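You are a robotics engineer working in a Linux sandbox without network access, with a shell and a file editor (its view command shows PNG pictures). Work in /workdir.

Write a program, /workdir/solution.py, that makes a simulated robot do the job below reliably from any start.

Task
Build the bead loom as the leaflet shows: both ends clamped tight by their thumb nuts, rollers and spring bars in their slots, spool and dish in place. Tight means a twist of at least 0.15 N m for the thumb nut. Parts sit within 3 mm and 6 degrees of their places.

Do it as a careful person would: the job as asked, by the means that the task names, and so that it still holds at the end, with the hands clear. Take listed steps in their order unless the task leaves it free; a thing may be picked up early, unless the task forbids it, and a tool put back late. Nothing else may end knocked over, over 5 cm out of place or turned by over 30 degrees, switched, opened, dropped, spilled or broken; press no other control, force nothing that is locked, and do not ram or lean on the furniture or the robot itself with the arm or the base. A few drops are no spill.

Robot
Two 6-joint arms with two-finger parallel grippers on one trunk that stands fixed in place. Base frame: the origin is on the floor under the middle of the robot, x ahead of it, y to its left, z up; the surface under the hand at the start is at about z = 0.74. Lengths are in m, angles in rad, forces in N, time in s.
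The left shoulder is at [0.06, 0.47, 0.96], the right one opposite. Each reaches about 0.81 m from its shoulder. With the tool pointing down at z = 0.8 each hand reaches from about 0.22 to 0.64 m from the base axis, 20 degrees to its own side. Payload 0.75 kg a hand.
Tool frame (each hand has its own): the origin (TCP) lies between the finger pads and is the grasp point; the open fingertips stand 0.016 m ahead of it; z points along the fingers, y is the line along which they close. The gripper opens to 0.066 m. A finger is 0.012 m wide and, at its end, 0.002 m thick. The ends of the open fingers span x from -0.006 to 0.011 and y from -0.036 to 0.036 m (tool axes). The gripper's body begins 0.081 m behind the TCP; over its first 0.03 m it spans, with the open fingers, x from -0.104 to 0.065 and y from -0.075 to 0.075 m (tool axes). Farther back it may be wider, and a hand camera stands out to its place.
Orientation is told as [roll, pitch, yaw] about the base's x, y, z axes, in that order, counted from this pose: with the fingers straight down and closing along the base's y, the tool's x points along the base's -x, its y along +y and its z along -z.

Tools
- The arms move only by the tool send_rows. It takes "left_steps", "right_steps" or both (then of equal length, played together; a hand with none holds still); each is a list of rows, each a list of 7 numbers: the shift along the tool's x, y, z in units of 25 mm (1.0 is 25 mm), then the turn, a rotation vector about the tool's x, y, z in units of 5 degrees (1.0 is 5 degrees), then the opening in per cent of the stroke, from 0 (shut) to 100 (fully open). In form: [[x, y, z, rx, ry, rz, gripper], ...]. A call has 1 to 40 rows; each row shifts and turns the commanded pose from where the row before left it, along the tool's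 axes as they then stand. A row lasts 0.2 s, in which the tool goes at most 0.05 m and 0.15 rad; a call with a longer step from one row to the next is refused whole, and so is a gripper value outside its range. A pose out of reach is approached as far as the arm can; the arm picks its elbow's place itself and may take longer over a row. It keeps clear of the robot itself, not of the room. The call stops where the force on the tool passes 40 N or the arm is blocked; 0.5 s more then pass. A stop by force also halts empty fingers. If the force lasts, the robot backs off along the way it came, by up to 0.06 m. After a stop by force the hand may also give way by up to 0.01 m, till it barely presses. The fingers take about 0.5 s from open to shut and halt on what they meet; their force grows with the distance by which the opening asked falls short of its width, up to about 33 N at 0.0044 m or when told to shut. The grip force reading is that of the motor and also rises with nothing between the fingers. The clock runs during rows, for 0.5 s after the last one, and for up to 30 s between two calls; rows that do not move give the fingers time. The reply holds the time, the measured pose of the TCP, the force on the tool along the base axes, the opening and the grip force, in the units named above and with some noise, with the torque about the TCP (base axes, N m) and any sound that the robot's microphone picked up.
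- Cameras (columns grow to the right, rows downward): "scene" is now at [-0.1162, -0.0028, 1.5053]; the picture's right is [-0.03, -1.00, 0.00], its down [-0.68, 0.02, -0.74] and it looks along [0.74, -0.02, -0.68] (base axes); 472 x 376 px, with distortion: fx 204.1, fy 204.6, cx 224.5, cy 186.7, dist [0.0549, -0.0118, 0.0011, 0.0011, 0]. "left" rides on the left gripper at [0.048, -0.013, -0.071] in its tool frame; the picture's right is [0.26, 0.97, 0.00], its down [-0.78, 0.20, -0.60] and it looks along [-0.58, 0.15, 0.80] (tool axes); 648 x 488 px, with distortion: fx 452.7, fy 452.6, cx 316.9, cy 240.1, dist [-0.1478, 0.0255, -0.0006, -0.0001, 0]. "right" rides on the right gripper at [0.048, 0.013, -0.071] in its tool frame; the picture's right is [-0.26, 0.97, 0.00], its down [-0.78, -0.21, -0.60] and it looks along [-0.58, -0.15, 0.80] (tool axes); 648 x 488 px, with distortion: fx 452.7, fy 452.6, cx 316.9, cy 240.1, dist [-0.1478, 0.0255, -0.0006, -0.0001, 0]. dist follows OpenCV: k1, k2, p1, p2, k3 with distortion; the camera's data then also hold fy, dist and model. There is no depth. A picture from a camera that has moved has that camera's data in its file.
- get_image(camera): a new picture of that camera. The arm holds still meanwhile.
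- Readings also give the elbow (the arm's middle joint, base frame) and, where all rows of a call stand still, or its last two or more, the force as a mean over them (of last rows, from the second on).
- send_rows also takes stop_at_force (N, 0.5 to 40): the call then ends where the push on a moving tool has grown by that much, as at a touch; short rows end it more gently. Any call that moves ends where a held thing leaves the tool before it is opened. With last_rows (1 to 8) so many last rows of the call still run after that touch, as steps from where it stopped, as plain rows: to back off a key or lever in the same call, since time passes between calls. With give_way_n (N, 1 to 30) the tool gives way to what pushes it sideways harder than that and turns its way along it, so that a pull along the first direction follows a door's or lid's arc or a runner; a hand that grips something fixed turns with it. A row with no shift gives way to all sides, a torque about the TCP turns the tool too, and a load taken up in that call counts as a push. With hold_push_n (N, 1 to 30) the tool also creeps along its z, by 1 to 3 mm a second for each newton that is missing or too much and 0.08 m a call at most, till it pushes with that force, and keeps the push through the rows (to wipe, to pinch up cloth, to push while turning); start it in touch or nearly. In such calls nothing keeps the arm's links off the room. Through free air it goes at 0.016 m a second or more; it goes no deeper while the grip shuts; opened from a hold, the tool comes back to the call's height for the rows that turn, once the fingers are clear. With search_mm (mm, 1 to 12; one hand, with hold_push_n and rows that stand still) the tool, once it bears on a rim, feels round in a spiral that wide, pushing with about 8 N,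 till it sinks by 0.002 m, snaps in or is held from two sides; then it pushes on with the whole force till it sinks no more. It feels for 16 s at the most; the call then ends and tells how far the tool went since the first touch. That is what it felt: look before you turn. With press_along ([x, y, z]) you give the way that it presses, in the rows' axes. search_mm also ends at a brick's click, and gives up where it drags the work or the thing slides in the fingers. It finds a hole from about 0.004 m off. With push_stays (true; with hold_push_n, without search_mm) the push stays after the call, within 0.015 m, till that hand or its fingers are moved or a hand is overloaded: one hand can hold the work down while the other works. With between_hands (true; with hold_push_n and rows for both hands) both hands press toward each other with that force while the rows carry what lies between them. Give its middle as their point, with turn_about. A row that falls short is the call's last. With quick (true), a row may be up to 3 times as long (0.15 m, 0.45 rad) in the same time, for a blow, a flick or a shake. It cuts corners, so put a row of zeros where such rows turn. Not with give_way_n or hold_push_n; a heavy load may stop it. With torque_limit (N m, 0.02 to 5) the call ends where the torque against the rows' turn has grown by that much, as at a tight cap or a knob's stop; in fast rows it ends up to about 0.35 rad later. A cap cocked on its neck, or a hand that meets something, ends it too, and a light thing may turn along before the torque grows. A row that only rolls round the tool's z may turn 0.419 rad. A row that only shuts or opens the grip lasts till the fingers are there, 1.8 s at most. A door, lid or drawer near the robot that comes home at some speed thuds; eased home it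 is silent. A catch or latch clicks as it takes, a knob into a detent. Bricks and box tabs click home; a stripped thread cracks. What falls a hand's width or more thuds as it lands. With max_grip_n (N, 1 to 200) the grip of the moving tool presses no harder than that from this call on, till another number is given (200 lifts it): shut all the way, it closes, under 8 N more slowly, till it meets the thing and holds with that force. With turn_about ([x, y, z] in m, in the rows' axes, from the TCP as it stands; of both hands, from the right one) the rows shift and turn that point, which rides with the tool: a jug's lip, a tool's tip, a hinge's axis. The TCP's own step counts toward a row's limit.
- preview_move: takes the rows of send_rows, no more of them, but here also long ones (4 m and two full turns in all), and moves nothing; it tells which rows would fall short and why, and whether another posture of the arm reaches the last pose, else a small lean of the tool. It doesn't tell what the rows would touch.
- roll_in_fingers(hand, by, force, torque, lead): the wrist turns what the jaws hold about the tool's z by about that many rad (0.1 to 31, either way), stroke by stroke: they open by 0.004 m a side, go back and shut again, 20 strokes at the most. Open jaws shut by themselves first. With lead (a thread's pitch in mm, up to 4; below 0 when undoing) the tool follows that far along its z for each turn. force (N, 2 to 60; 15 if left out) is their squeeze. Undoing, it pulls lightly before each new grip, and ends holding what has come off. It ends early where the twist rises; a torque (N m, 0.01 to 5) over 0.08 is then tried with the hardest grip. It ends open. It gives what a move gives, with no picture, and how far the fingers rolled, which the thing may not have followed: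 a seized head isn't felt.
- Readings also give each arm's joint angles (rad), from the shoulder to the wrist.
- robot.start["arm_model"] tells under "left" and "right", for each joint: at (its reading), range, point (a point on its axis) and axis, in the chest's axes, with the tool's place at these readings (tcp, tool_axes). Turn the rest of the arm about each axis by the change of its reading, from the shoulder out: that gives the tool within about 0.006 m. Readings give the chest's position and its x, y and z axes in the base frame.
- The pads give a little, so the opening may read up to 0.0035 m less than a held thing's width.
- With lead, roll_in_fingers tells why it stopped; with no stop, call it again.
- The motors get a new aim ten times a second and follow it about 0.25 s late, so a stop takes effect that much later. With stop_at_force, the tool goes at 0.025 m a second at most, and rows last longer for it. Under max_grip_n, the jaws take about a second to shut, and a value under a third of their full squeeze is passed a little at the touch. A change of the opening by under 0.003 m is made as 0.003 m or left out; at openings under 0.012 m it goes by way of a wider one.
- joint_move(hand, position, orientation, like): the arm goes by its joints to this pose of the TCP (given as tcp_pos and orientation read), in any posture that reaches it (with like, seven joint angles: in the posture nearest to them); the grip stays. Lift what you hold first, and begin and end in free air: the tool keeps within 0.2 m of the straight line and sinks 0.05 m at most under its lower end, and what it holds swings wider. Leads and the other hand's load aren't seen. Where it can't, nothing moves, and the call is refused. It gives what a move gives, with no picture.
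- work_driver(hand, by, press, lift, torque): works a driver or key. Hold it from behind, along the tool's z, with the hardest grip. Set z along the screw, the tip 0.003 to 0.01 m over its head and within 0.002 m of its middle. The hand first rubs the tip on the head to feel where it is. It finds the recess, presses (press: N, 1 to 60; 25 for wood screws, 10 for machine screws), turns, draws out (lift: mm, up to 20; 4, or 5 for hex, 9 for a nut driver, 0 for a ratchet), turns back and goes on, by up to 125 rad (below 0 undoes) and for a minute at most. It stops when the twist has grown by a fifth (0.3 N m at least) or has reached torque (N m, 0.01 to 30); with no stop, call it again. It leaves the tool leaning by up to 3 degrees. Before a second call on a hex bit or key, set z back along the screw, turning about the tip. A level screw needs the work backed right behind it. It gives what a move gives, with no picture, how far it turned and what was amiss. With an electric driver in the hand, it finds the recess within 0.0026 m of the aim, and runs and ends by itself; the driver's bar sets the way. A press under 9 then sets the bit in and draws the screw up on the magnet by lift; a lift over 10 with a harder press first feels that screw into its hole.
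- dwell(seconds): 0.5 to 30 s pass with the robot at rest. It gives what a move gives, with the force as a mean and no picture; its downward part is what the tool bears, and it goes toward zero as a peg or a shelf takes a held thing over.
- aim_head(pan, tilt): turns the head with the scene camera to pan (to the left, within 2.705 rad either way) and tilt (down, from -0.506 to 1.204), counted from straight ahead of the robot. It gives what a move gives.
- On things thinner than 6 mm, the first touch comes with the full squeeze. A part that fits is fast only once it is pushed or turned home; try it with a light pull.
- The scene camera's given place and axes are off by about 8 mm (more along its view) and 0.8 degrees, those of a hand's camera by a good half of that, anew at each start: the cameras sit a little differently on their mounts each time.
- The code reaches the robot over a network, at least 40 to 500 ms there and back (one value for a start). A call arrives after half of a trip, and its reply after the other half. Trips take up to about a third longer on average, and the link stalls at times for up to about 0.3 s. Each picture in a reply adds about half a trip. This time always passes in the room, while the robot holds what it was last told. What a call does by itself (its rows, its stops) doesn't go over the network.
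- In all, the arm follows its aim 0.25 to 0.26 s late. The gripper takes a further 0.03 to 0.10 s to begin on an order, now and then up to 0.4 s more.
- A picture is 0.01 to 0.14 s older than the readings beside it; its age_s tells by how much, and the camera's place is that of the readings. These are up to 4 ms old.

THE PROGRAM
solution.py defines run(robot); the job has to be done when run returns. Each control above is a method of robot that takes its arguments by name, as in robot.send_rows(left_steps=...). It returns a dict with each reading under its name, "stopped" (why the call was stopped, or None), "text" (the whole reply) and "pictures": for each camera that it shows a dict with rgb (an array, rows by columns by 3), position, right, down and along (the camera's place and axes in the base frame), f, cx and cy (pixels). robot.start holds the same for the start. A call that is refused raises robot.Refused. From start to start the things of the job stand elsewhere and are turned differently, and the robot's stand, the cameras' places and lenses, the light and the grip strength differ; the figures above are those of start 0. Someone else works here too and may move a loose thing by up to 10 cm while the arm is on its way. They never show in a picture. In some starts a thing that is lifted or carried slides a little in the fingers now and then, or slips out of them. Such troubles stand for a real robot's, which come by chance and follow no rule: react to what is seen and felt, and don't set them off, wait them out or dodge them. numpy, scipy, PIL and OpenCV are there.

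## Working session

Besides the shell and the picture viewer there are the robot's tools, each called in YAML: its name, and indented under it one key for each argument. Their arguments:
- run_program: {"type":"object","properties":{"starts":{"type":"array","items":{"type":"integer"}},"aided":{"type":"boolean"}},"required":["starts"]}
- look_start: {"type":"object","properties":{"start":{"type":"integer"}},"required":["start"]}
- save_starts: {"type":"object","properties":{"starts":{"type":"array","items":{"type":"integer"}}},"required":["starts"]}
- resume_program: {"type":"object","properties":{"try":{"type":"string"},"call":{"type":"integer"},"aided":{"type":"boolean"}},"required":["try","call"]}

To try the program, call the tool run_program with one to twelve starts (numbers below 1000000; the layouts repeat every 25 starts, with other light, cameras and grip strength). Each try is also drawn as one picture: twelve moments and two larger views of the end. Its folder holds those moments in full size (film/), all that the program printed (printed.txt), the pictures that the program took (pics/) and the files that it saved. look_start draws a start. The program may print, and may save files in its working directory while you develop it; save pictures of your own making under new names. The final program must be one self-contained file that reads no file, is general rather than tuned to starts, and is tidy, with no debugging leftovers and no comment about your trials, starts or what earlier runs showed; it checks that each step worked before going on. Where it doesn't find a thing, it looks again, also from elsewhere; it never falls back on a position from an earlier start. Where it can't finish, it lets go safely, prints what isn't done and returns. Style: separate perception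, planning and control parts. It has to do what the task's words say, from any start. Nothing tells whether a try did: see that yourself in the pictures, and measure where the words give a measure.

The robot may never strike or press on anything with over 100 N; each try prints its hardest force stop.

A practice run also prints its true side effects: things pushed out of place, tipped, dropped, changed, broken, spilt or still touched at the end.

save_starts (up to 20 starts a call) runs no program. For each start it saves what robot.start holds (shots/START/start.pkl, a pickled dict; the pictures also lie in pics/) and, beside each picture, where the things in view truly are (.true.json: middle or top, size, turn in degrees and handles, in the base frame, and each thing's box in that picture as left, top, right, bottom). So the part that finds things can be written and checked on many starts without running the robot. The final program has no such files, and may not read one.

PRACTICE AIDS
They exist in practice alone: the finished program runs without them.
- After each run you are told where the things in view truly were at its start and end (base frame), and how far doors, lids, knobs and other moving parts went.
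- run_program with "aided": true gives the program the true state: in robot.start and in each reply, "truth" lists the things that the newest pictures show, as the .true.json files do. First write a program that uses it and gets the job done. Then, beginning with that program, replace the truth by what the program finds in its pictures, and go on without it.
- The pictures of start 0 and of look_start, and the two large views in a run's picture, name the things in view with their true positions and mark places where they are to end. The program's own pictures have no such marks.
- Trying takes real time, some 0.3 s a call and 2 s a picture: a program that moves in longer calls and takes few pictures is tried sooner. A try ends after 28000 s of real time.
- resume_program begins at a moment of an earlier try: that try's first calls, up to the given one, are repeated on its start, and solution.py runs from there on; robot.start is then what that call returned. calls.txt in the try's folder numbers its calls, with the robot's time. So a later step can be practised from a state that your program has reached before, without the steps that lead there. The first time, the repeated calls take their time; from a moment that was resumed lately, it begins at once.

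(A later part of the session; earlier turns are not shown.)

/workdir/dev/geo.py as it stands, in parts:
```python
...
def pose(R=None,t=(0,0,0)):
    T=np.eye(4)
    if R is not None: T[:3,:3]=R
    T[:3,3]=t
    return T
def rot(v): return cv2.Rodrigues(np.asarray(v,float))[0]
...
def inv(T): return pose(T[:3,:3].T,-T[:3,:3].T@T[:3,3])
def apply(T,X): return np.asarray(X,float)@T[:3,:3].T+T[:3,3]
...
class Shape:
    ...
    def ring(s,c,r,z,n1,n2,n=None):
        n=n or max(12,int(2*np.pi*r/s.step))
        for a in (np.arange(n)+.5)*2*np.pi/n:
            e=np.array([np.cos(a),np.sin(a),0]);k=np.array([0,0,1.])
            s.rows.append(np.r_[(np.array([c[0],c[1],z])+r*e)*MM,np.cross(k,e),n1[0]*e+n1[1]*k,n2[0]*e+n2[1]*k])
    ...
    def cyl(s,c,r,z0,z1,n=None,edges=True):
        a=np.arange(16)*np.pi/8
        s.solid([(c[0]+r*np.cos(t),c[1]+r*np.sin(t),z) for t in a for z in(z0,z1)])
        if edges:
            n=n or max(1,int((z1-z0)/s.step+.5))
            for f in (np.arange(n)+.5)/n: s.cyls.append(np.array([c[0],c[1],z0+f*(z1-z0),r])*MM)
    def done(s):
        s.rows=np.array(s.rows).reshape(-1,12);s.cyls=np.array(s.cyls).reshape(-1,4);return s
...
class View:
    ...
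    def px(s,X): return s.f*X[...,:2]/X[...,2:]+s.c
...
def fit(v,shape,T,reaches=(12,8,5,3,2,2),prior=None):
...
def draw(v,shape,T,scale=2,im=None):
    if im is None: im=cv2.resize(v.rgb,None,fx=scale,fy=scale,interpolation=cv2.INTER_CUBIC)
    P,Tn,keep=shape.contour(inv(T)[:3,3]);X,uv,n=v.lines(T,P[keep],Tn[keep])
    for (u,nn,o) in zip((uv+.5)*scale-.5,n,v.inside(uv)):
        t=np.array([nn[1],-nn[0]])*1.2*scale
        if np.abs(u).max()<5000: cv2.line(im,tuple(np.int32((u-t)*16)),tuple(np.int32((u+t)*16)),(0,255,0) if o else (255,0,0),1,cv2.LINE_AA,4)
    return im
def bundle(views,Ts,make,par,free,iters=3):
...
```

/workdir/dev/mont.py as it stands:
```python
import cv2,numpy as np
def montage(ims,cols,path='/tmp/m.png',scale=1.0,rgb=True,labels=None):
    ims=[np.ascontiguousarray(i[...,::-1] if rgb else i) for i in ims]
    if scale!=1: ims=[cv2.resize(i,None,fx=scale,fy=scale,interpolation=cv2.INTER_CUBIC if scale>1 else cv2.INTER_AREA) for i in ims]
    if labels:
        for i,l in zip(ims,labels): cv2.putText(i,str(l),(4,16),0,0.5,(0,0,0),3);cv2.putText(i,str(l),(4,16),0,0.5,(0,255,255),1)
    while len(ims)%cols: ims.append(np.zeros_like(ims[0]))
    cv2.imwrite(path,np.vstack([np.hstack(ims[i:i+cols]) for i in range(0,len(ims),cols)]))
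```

View /tmp/m.png

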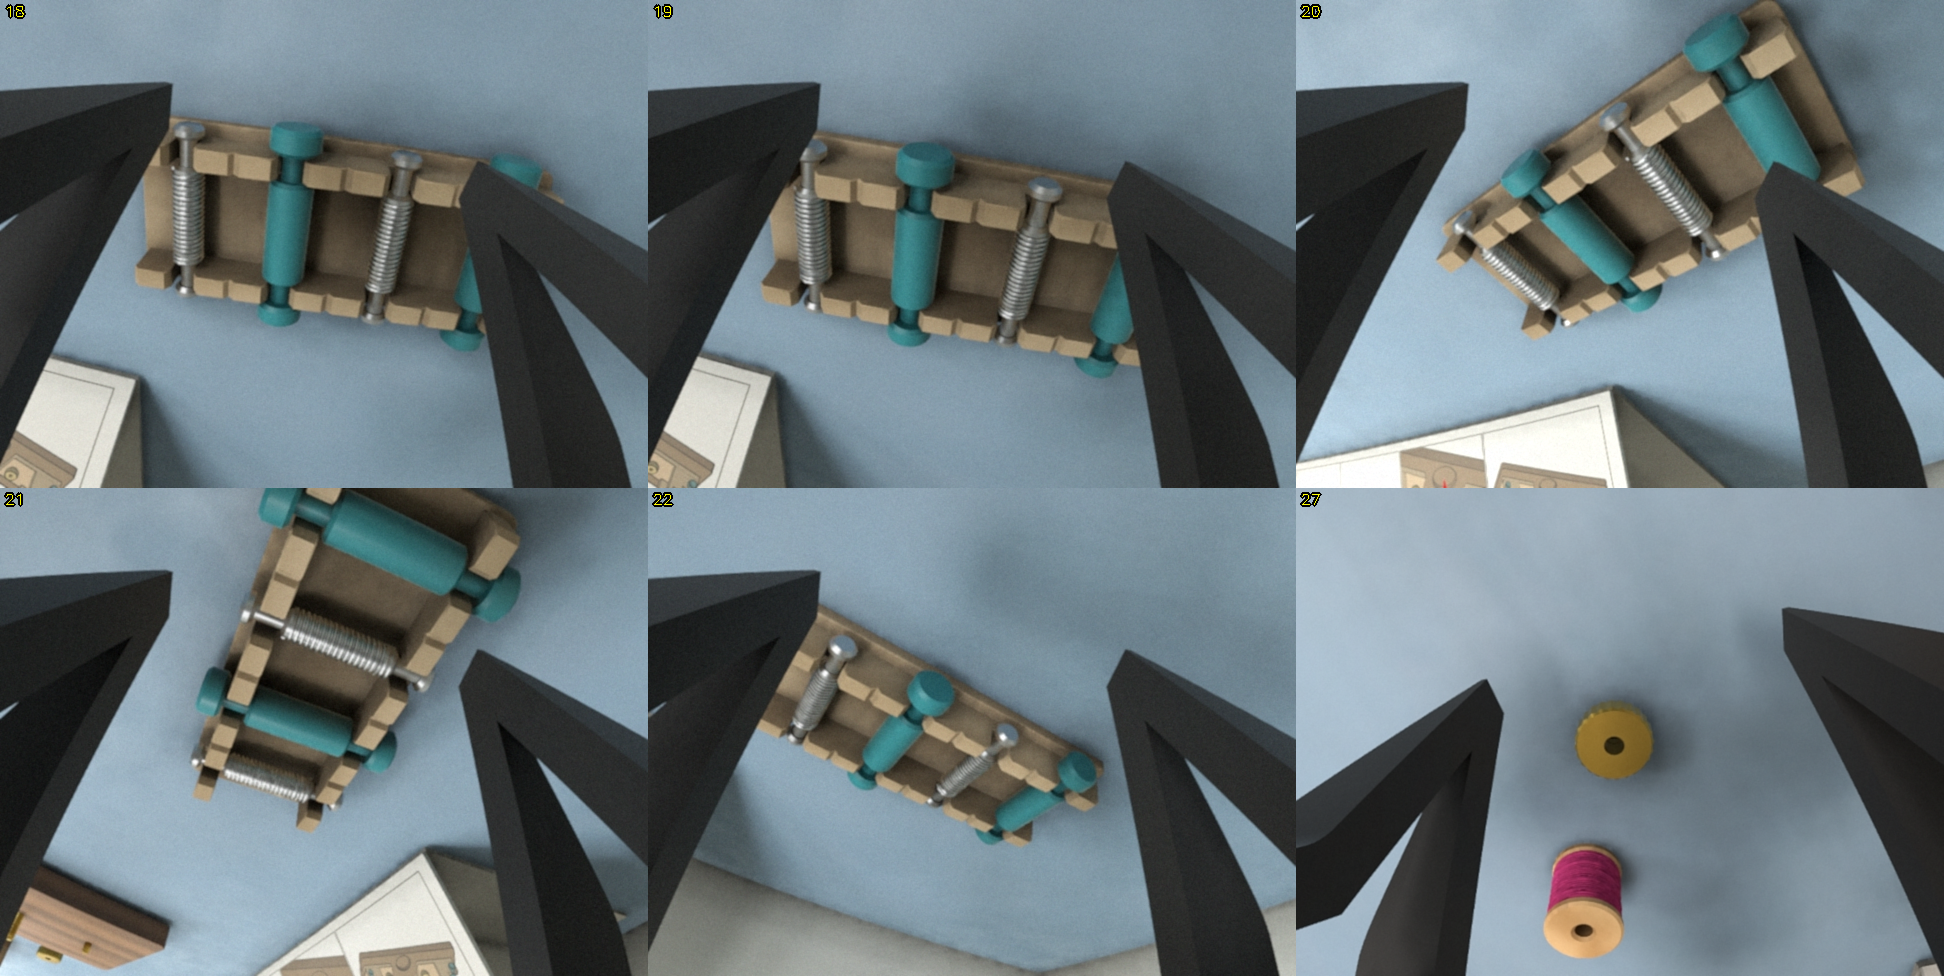

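View /tmp/m2.png

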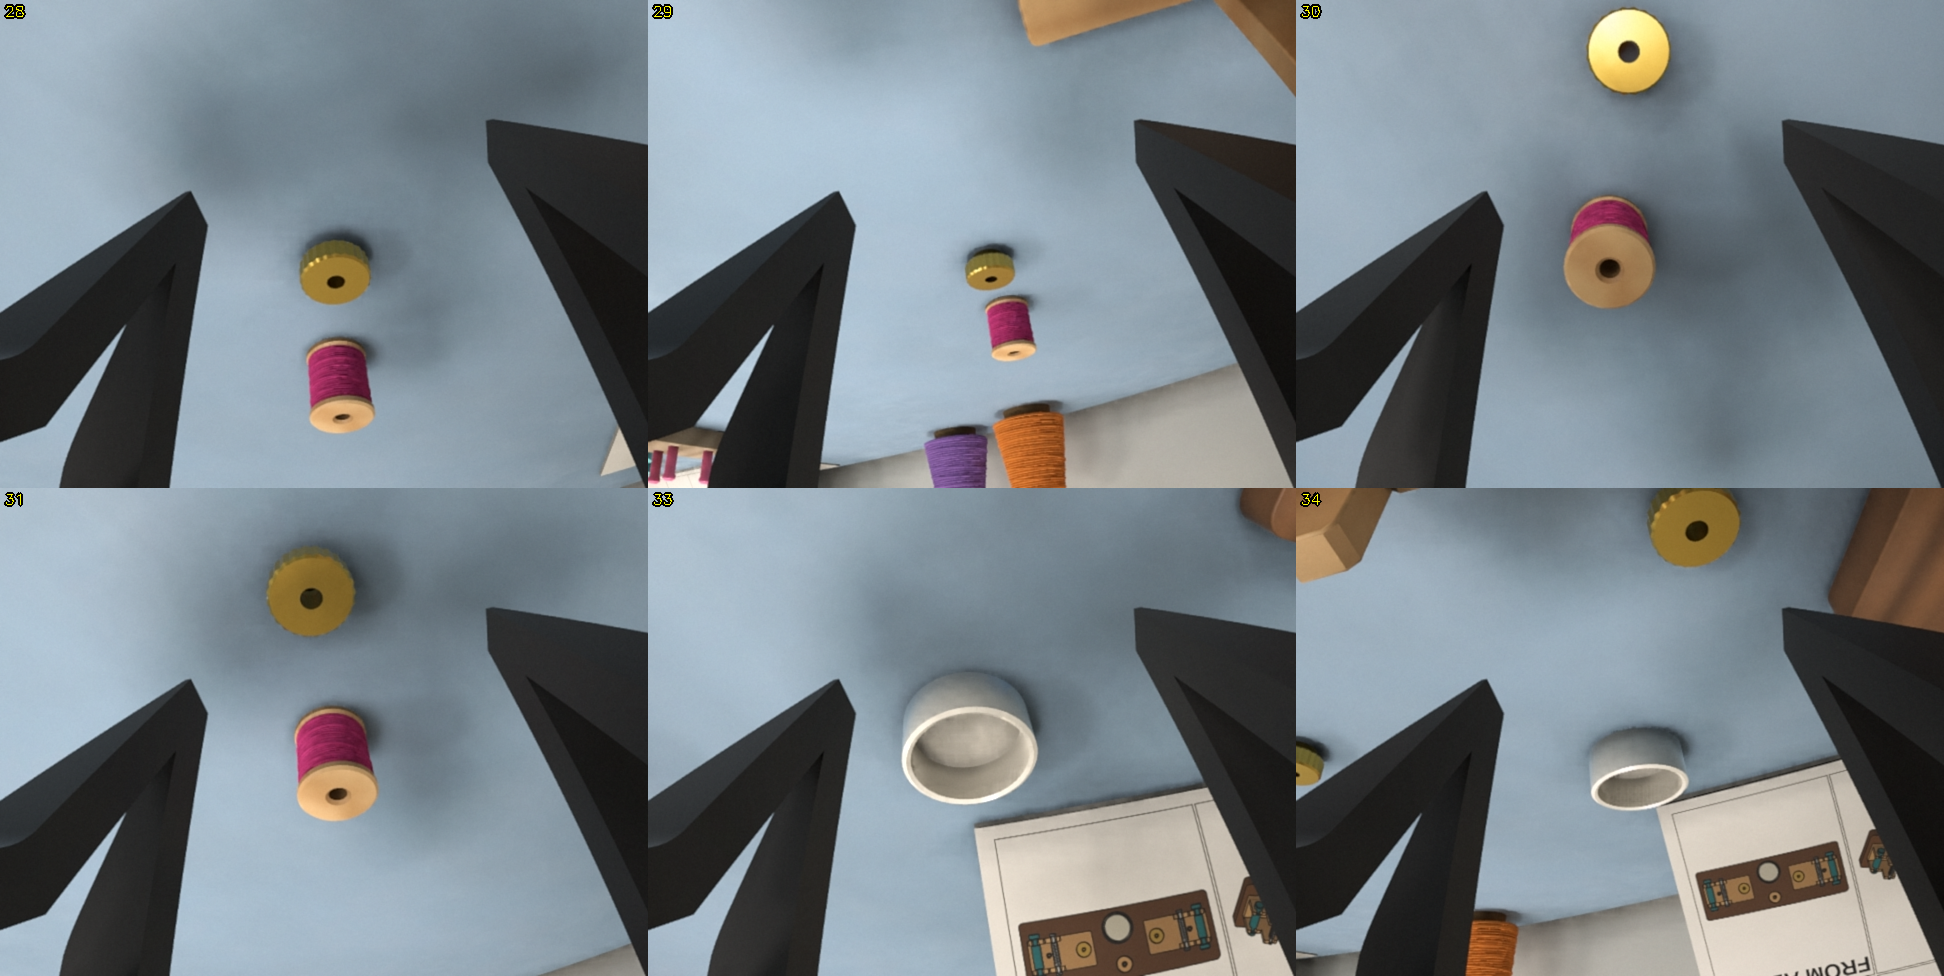

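```bash
cd /workdir; cat > /tmp/a.py <<'E'
import sys;sys.path.insert(0,'dev')
from mont import *;import pickle
from geo import *
m,log=pickle.load(open('runs/007_start9/log.pkl','rb'))
c=lambda i,x,y,w=160,h=160,s=4:cv2.resize(log[i]['pic']['rgb'][y:y+h,x:x+w],None,fx=s,fy=s,interpolation=cv2.INTER_CUBIC)
montage([c(28,255,200),c(29,280,225),c(31,255,195),c(33,240,170),c(21,230,0,320,320,2),c(18,140,100,320,320,2)],3,'/tmp/m.png')
E
python3 /tmp/a.py
```

```text
(no output)
```

View /tmp/m.png

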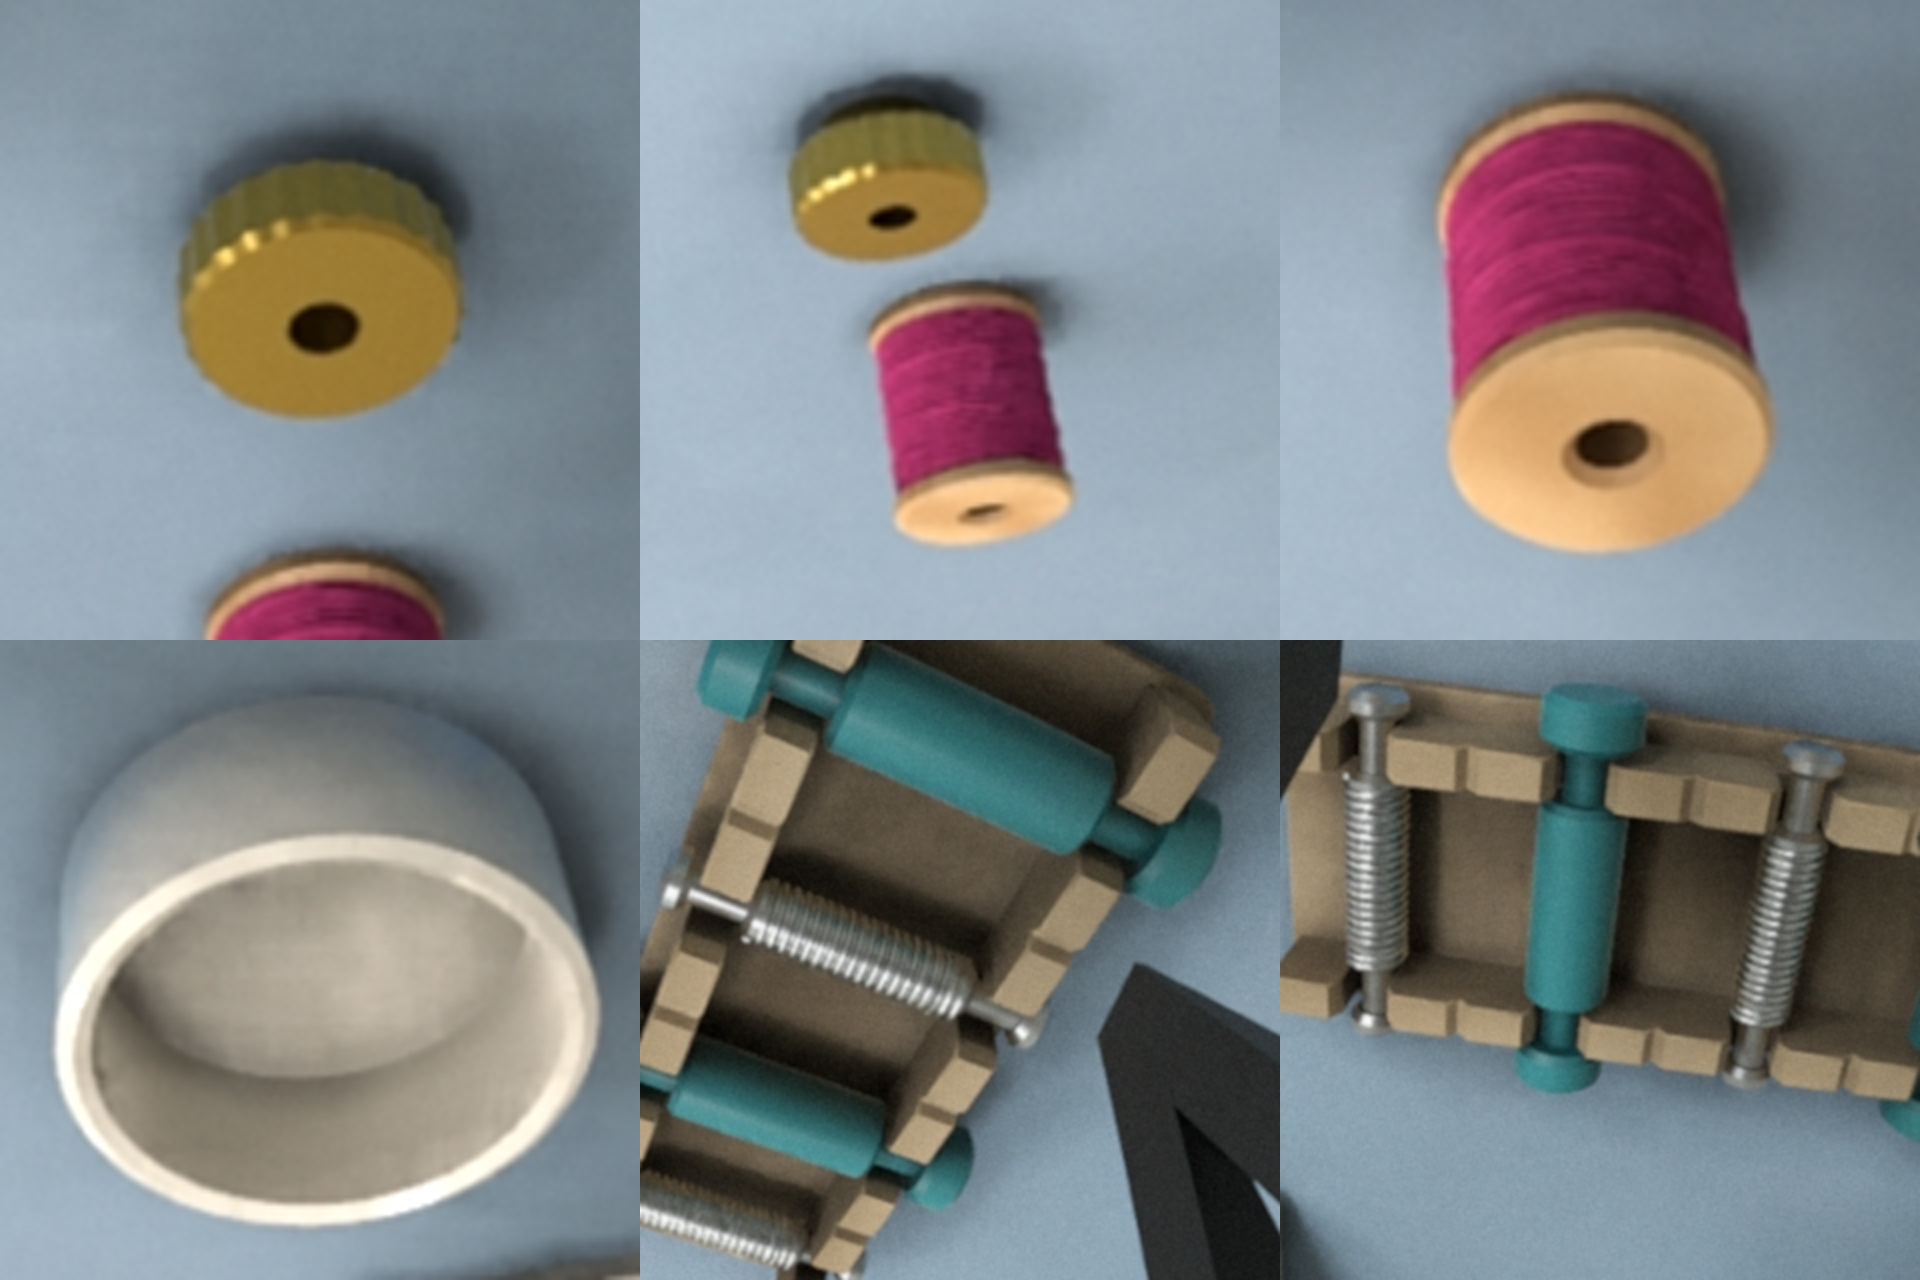

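```bash
cd /workdir; cat > dev/an5.py <<'E'
import sys;sys.path.insert(0,'dev')
from mont import *;import pickle,json
from geo import *
np.set_printoptions(precision=2,suppress=True,linewidth=170)
sz={}
for s in range(25):
    for t in json.load(open(f'shots/{s}/pics/000_scene.true.json'))['things']: sz.setdefault(t['name'],set()).add(tuple(t['size']))
print(sz)
m,log=pickle.load(open('runs/007_start9/log.pkl','rb'))
R_,U_,D_,I_=(1,0),(0,1),(0,-1),(-1,0)
def make_nut(p):
    g=type('o',(),p);s=Shape(1.5);s.cyl((0,0),g.r,g.z0,g.z1,4)
    s.ring((0,0),g.rt,14,R_,U_,40);s.ring((0,0),g.r,g.z0,R_,D_,40);s.ring((0,0),g.rh,14,I_,U_,16)
    return s.done()
def make_spool(p):
    g=type('o',(),p);s=Shape(1.5);s.cyl((0,0),g.rb,g.z0,g.z1,14);s.cyl((0,0),g.r,g.z1,g.zt,1);s.cyl((0,0),g.r,g.zb,g.z0-.5,1)
    s.ring((0,0),g.r,g.zt,R_,U_,40);s.ring((0,0),g.r,g.z1,R_,D_,40);s.ring((0,0),g.rb,g.z0,R_,R_,40);s.ring((0,0),g.r,g.zb,R_,D_,40);s.ring((0,0),g.rh,g.zh,I_,U_,16)
    return s.done()
def make_dish(p):
    g=type('o',(),p);s=Shape(2.5);s.cyl((0,0),g.r,g.z0,g.z1,8)
    s.ring((0,0),g.r,g.z1,R_,U_,60);s.ring((0,0),g.ri,22,I_,U_,60);s.ring((0,0),g.rb,g.z0,R_,D_,60)
    return s.done()
def make_rod(p):
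    g=type('o',(),p);s=Shape(1.5);s.cyl((0,0),g.rb,-g.lb,g.lb,20)
    for k in(1,-1):
        s.cyl((0,0),g.rn,k*g.lb,k*g.lk,5);s.cyl((0,0),g.rk,k*g.lk,k*g.l,3)
        s.ring((0,0),g.rb,k*g.lb,R_,(0,k),24);s.ring((0,0),g.rk,k*g.lk,R_,(0,-k),24);s.ring((0,0),g.rk,k*g.l,R_,(0,k),24)
    return s.done()
def init(v,sh,uv,z,R=np.eye(3),c=(0,0,0)):
    pic=v.pic;K=np.array([[pic['f'],0,pic['cx']],[0,pic['fy'],pic['cy']],[0,0,1]])
    d=v.read[:3,:3]@np.r_[cv2.undistortPoints(np.array([[uv]],float),K,np.array(pic['dist']))[0,0],1];e=v.read[:3,3];rng=np.random.default_rng(0);best=[]
    for k in range(25):
        p=e+d*(z+rng.normal(0,.01)-e[2])/d[2];best.append(fit(v,sh,inv(v.read)@pose(rot(rng.normal(0,.05,3))@R,p-R@c),(8,5,3,2,2)))
    return max(best,key=lambda a:a[1])
ims=[]
Rr=rot([0,np.pi/2,0])
for make,par,free,z,c,R,obs in[
 (make_nut,dict(r=12.85,z0=5,z1=13.3,rt=12.7,rh=3.2),['z0','rt','rh'],.754,(0,0,.014),np.eye(3),[(27,318,257),(28,336,281),(29,343,279),(30,333,51),(31,311,110),(34,400,43)]),
 (make_spool,dict(r=14,rb=13,z0=3,z1=31,zt=33.3,zb=.7,rh=3.3,zh=33),['rb','z0','z1','rh','zh','zb'],.774,(0,0,.034),np.eye(3),[(27,287,443),(28,341,417),(29,366,353),(30,313,268),(31,338,306)]),
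 (make_dish,dict(r=25,z0=1.5,z1=21.4,ri=22.6,rb=25),['z0','ri','rb'],.762,(0,0,.022),np.eye(3),[(33,322,267),(34,343,299)]),
 (make_rod,dict(rb=7,lb=19.5,rn=4,lk=30.5,rk=9,l=38.3),['rb','lb','rn','lk'],.756,(0,0,0),Rr,[(18,287,236),(19,267,260),(20,291,238),(21,297,237),(21,398,58),(22,243,252)]),
 (make_rod,dict(rb=5.5,lb=19,rn=3,lk=31,rk=6,l=34),['rb','lb','rn','lk'],.755,(0,0,0),Rr,[(18,188,220),(18,388,248),(19,165,237),(19,374,275),(20,376,188),(21,340,160)])]:
    V=[];Ts=[]
    for i,u,w in obs:
        v=View(log[i]['pic']);v.pic=log[i]['pic'];T,q=init(v,make(par),(u,w),z,R,c);V.append(v);Ts.append(T);print(i,round(q,2),(v.read@T)[:3,3]*1e3)
    par,Ts=bundle(V,Ts,make,par,free)
    for v,T in list(zip(V,Ts))[:4]:
        u=v.px(apply(T,np.array(c)/2));im=draw(v,make(par),T,3);ims.append(cv2.getRectSubPix(im,(360,360),tuple(u*3)) if make is not make_rod else cv2.resize(cv2.getRectSubPix(im,(720,720),tuple(u*3)),(360,360),interpolation=cv2.INTER_AREA))
montage(ims,6)
E
python3 dev/an5.py
```

```text
{'bead loom board': {(0.336, 0.12, 0.046)}, 'bead loom end': {(0.112, 0.058, 0.063)}, 'warp roller': {(0.018, 0.018, 0.078)}, 'spring bar': {(0.012, 0.012, 0.07)}, 'bead dish': {(0.05, 0.05, 0.022)}, 'warp spool': {(0.028, 0.028, 0.034)}, 'thumb nut': {(0.026, 0.026, 0.014)}, 'roller rest': {(0.156, 0.068, 0.024)}, 'bead loom leaflet': {(0.42, 0.193, 0.265)}, 'loom peg': {(0.015, 0.015, 0.052)}}
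27 0.81 [ 508.91 -313.91  734.46]
28 0.85 [ 514.48 -310.57  735.18]
29 0.93 [ 525.52 -309.95  743.5 ]
30 1.0 [ 507.25 -313.67  730.7 ]
31 0.79 [ 510.85 -311.27  735.14]
34 0.83 [495.55 -98.87 737.49]
{'r': 12.85, 'z0': 5.64, 'z1': 13.3, 'rt': 12.47, 'rh': 3.28} med 0.17152168023437575
27 0.7 [ 567.48 -336.91  738.54]
28 0.8 [ 570.07 -332.03  740.22]
29 0.87 [ 574.29 -327.41  751.15]
30 0.72 [ 566.   -337.99  739.25]
31 0.7 [ 569.71 -334.34  738.78]
{'r': 14.0, 'rb': 13.58, 'z0': 4.78, 'z1': 31.22, 'zt': 33.3, 'zb': 0.71, 'rh': 3.3, 'zh': 33.0} med 0.15687309496908103
33 0.64 [ 609.52 -171.43  739.39]
34 0.69 [ 614.22 -167.71  746.87]
{'r': 25.0, 'z0': 0.62, 'z1': 21.4, 'ri': 21.75, 'rb': 24.78} med 0.24456894546320385
18 0.37 [603.42 310.06 762.61]
19 0.35 [601.7  306.19 759.  ]
20 0.3 [603.6  313.63 747.97]
21 0.46 [608.63 314.71 742.11]
21 0.32 [617.77 392.16 750.64]
22 0.54 [594.99 287.9  768.54]
{'rb': 7.09, 'lb': 19.65, 'rn': 4.12, 'lk': 30.2, 'rk': 9.0, 'l': 38.3} med 0.3538636810012252
18 0.35 [613.1  266.93 726.2 ]
18 0.38 [623.08 352.35 735.97]
19 0.31 [610.43 263.05 733.37]
19 0.41 [612.5  343.62 751.63]
20 0.42 [621.64 344.44 726.61]
21 0.31 [612.18 356.49 753.63]
{'rb': 5.56, 'lb': 18.99, 'rn': 3.64, 'lk': 30.53, 'rk': 6.0, 'l': 34.0} med 0.41859510219682705
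```

View /tmp/m.png

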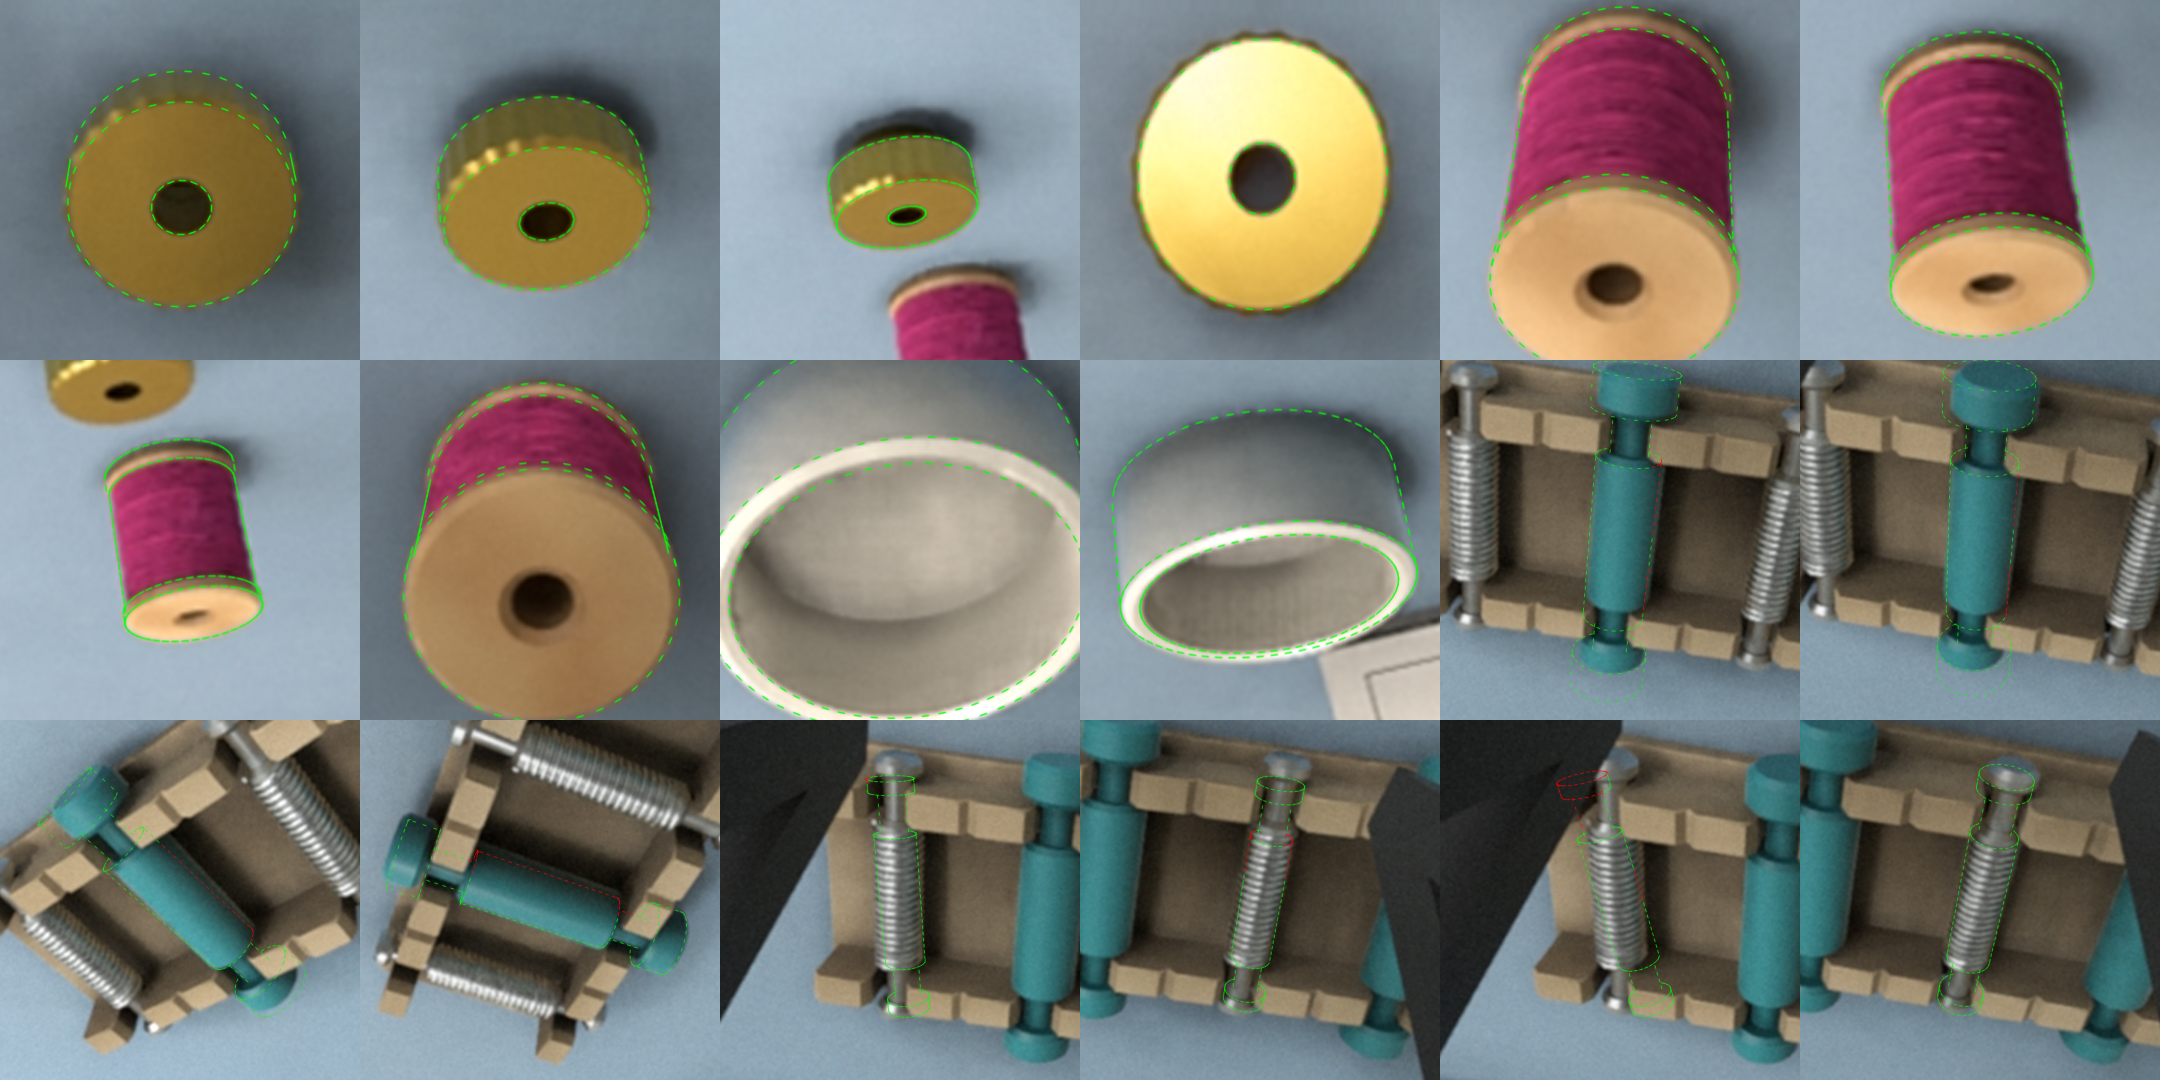

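```bash
cd /workdir; cat > dev/an6.py <<'E'
import sys;sys.path.insert(0,'dev')
from mont import *;import pickle,json
np.set_printoptions(precision=2,suppress=True,linewidth=170)
names=['bead loom board','bead loom end','roller rest','thumb nut','warp spool','bead dish','warp roller','spring bar']
P={n:np.zeros((400,400,3)) for n in names};cnt={n:0 for n in names};crops={n:[] for n in names}
tabs=[]
for s in range(25):
    d=pickle.load(open(f'shots/{s}/start.pkl','rb'))
    for h in('left','right'):
        im=d['pictures'][h]['rgb'];f=cv2.GaussianBlur(im.astype(np.float32),(0,0),1.0)+2;L=np.log(f)
        a=L[...,0]-L[...,2];b=L[...,1]-(L[...,0]+L[...,2])/2;l=L.mean(2)
        m=(a<-.05)&(l>np.log(75))&(a>-.5);m[250:]=0
        if m.sum()<5000: print('no table',s,h);continue
        t=np.array([np.median(x[m]) for x in(a,b,l)]);fm=(l<np.log(60));tabs.append(np.r_[t,np.median(a[fm]),np.median(b[fm])])
        for th in json.load(open(f'shots/{s}/pics/000_{h}.true.json'))['things']:
            if 'box' not in th or th['name'] not in P: continue
            x0,y0,x1,y1=th['box'];sl=np.s_[y0:y1+1,x0:x1+1];ok=l[sl]>np.log(45)
            if ok.sum()<50: continue
            i=np.clip((a[sl][ok]-t[0]+.9)*130,0,399).astype(int);j=np.clip((.7-(b[sl][ok]-t[1]))*260,0,399).astype(int)
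            np.add.at(P[th['name']],(j,i),1/ok.sum());cnt[th['name']]+=1
            g=np.exp(-np.array([t[0]/2-t[1]/3+.11,2*t[1]/3-.02,-t[0]/2-t[1]/3-.11]))
            crops[th['name']].append(cv2.resize(np.uint8(np.clip(im[max(0,y0-4):y1+5,max(0,x0-4):x1+5]*g,0,255)),(80,80),interpolation=cv2.INTER_AREA))
tabs=np.array(tabs);print(tabs.mean(0),tabs.std(0),tabs.min(0),tabs.max(0),(tabs[:,0]-tabs[:,3]).std(),cnt)
ims=[]
for n in names:
    im=np.uint8(255*(P[n]/P[n].max())**.3)
    for v in np.arange(-.5,2.1,.5): im[::4,int((v+.9)*130)]=(255,255,0) if v else (255,0,0)
    for v in np.arange(-.8,.61,.2): im[int((.7-v)*260),::4]=(255,255,0) if abs(v)>.01 else (255,0,0)
    ims.append(im)
montage(ims,4,labels=names)
montage(sum([(crops[n]+[np.zeros((80,80,3),np.uint8)]*24)[:24] for n in names],[]),24,'/tmp/m2.png')
E
python3 dev/an6.py
```

```text
[-0.21  0.02  5.1   0.    0.01] [0.07 0.01 0.13 0.09 0.02] [-0.37 -0.02  4.84 -0.2  -0.03] [-0.08  0.05  5.32  0.2   0.05] 0.02411396 {'bead loom board': 3, 'bead loom end': 38, 'roller rest': 14, 'thumb nut': 47, 'warp spool': 22, 'bead dish': 24, 'warp roller': 48, 'spring bar': 48}
```

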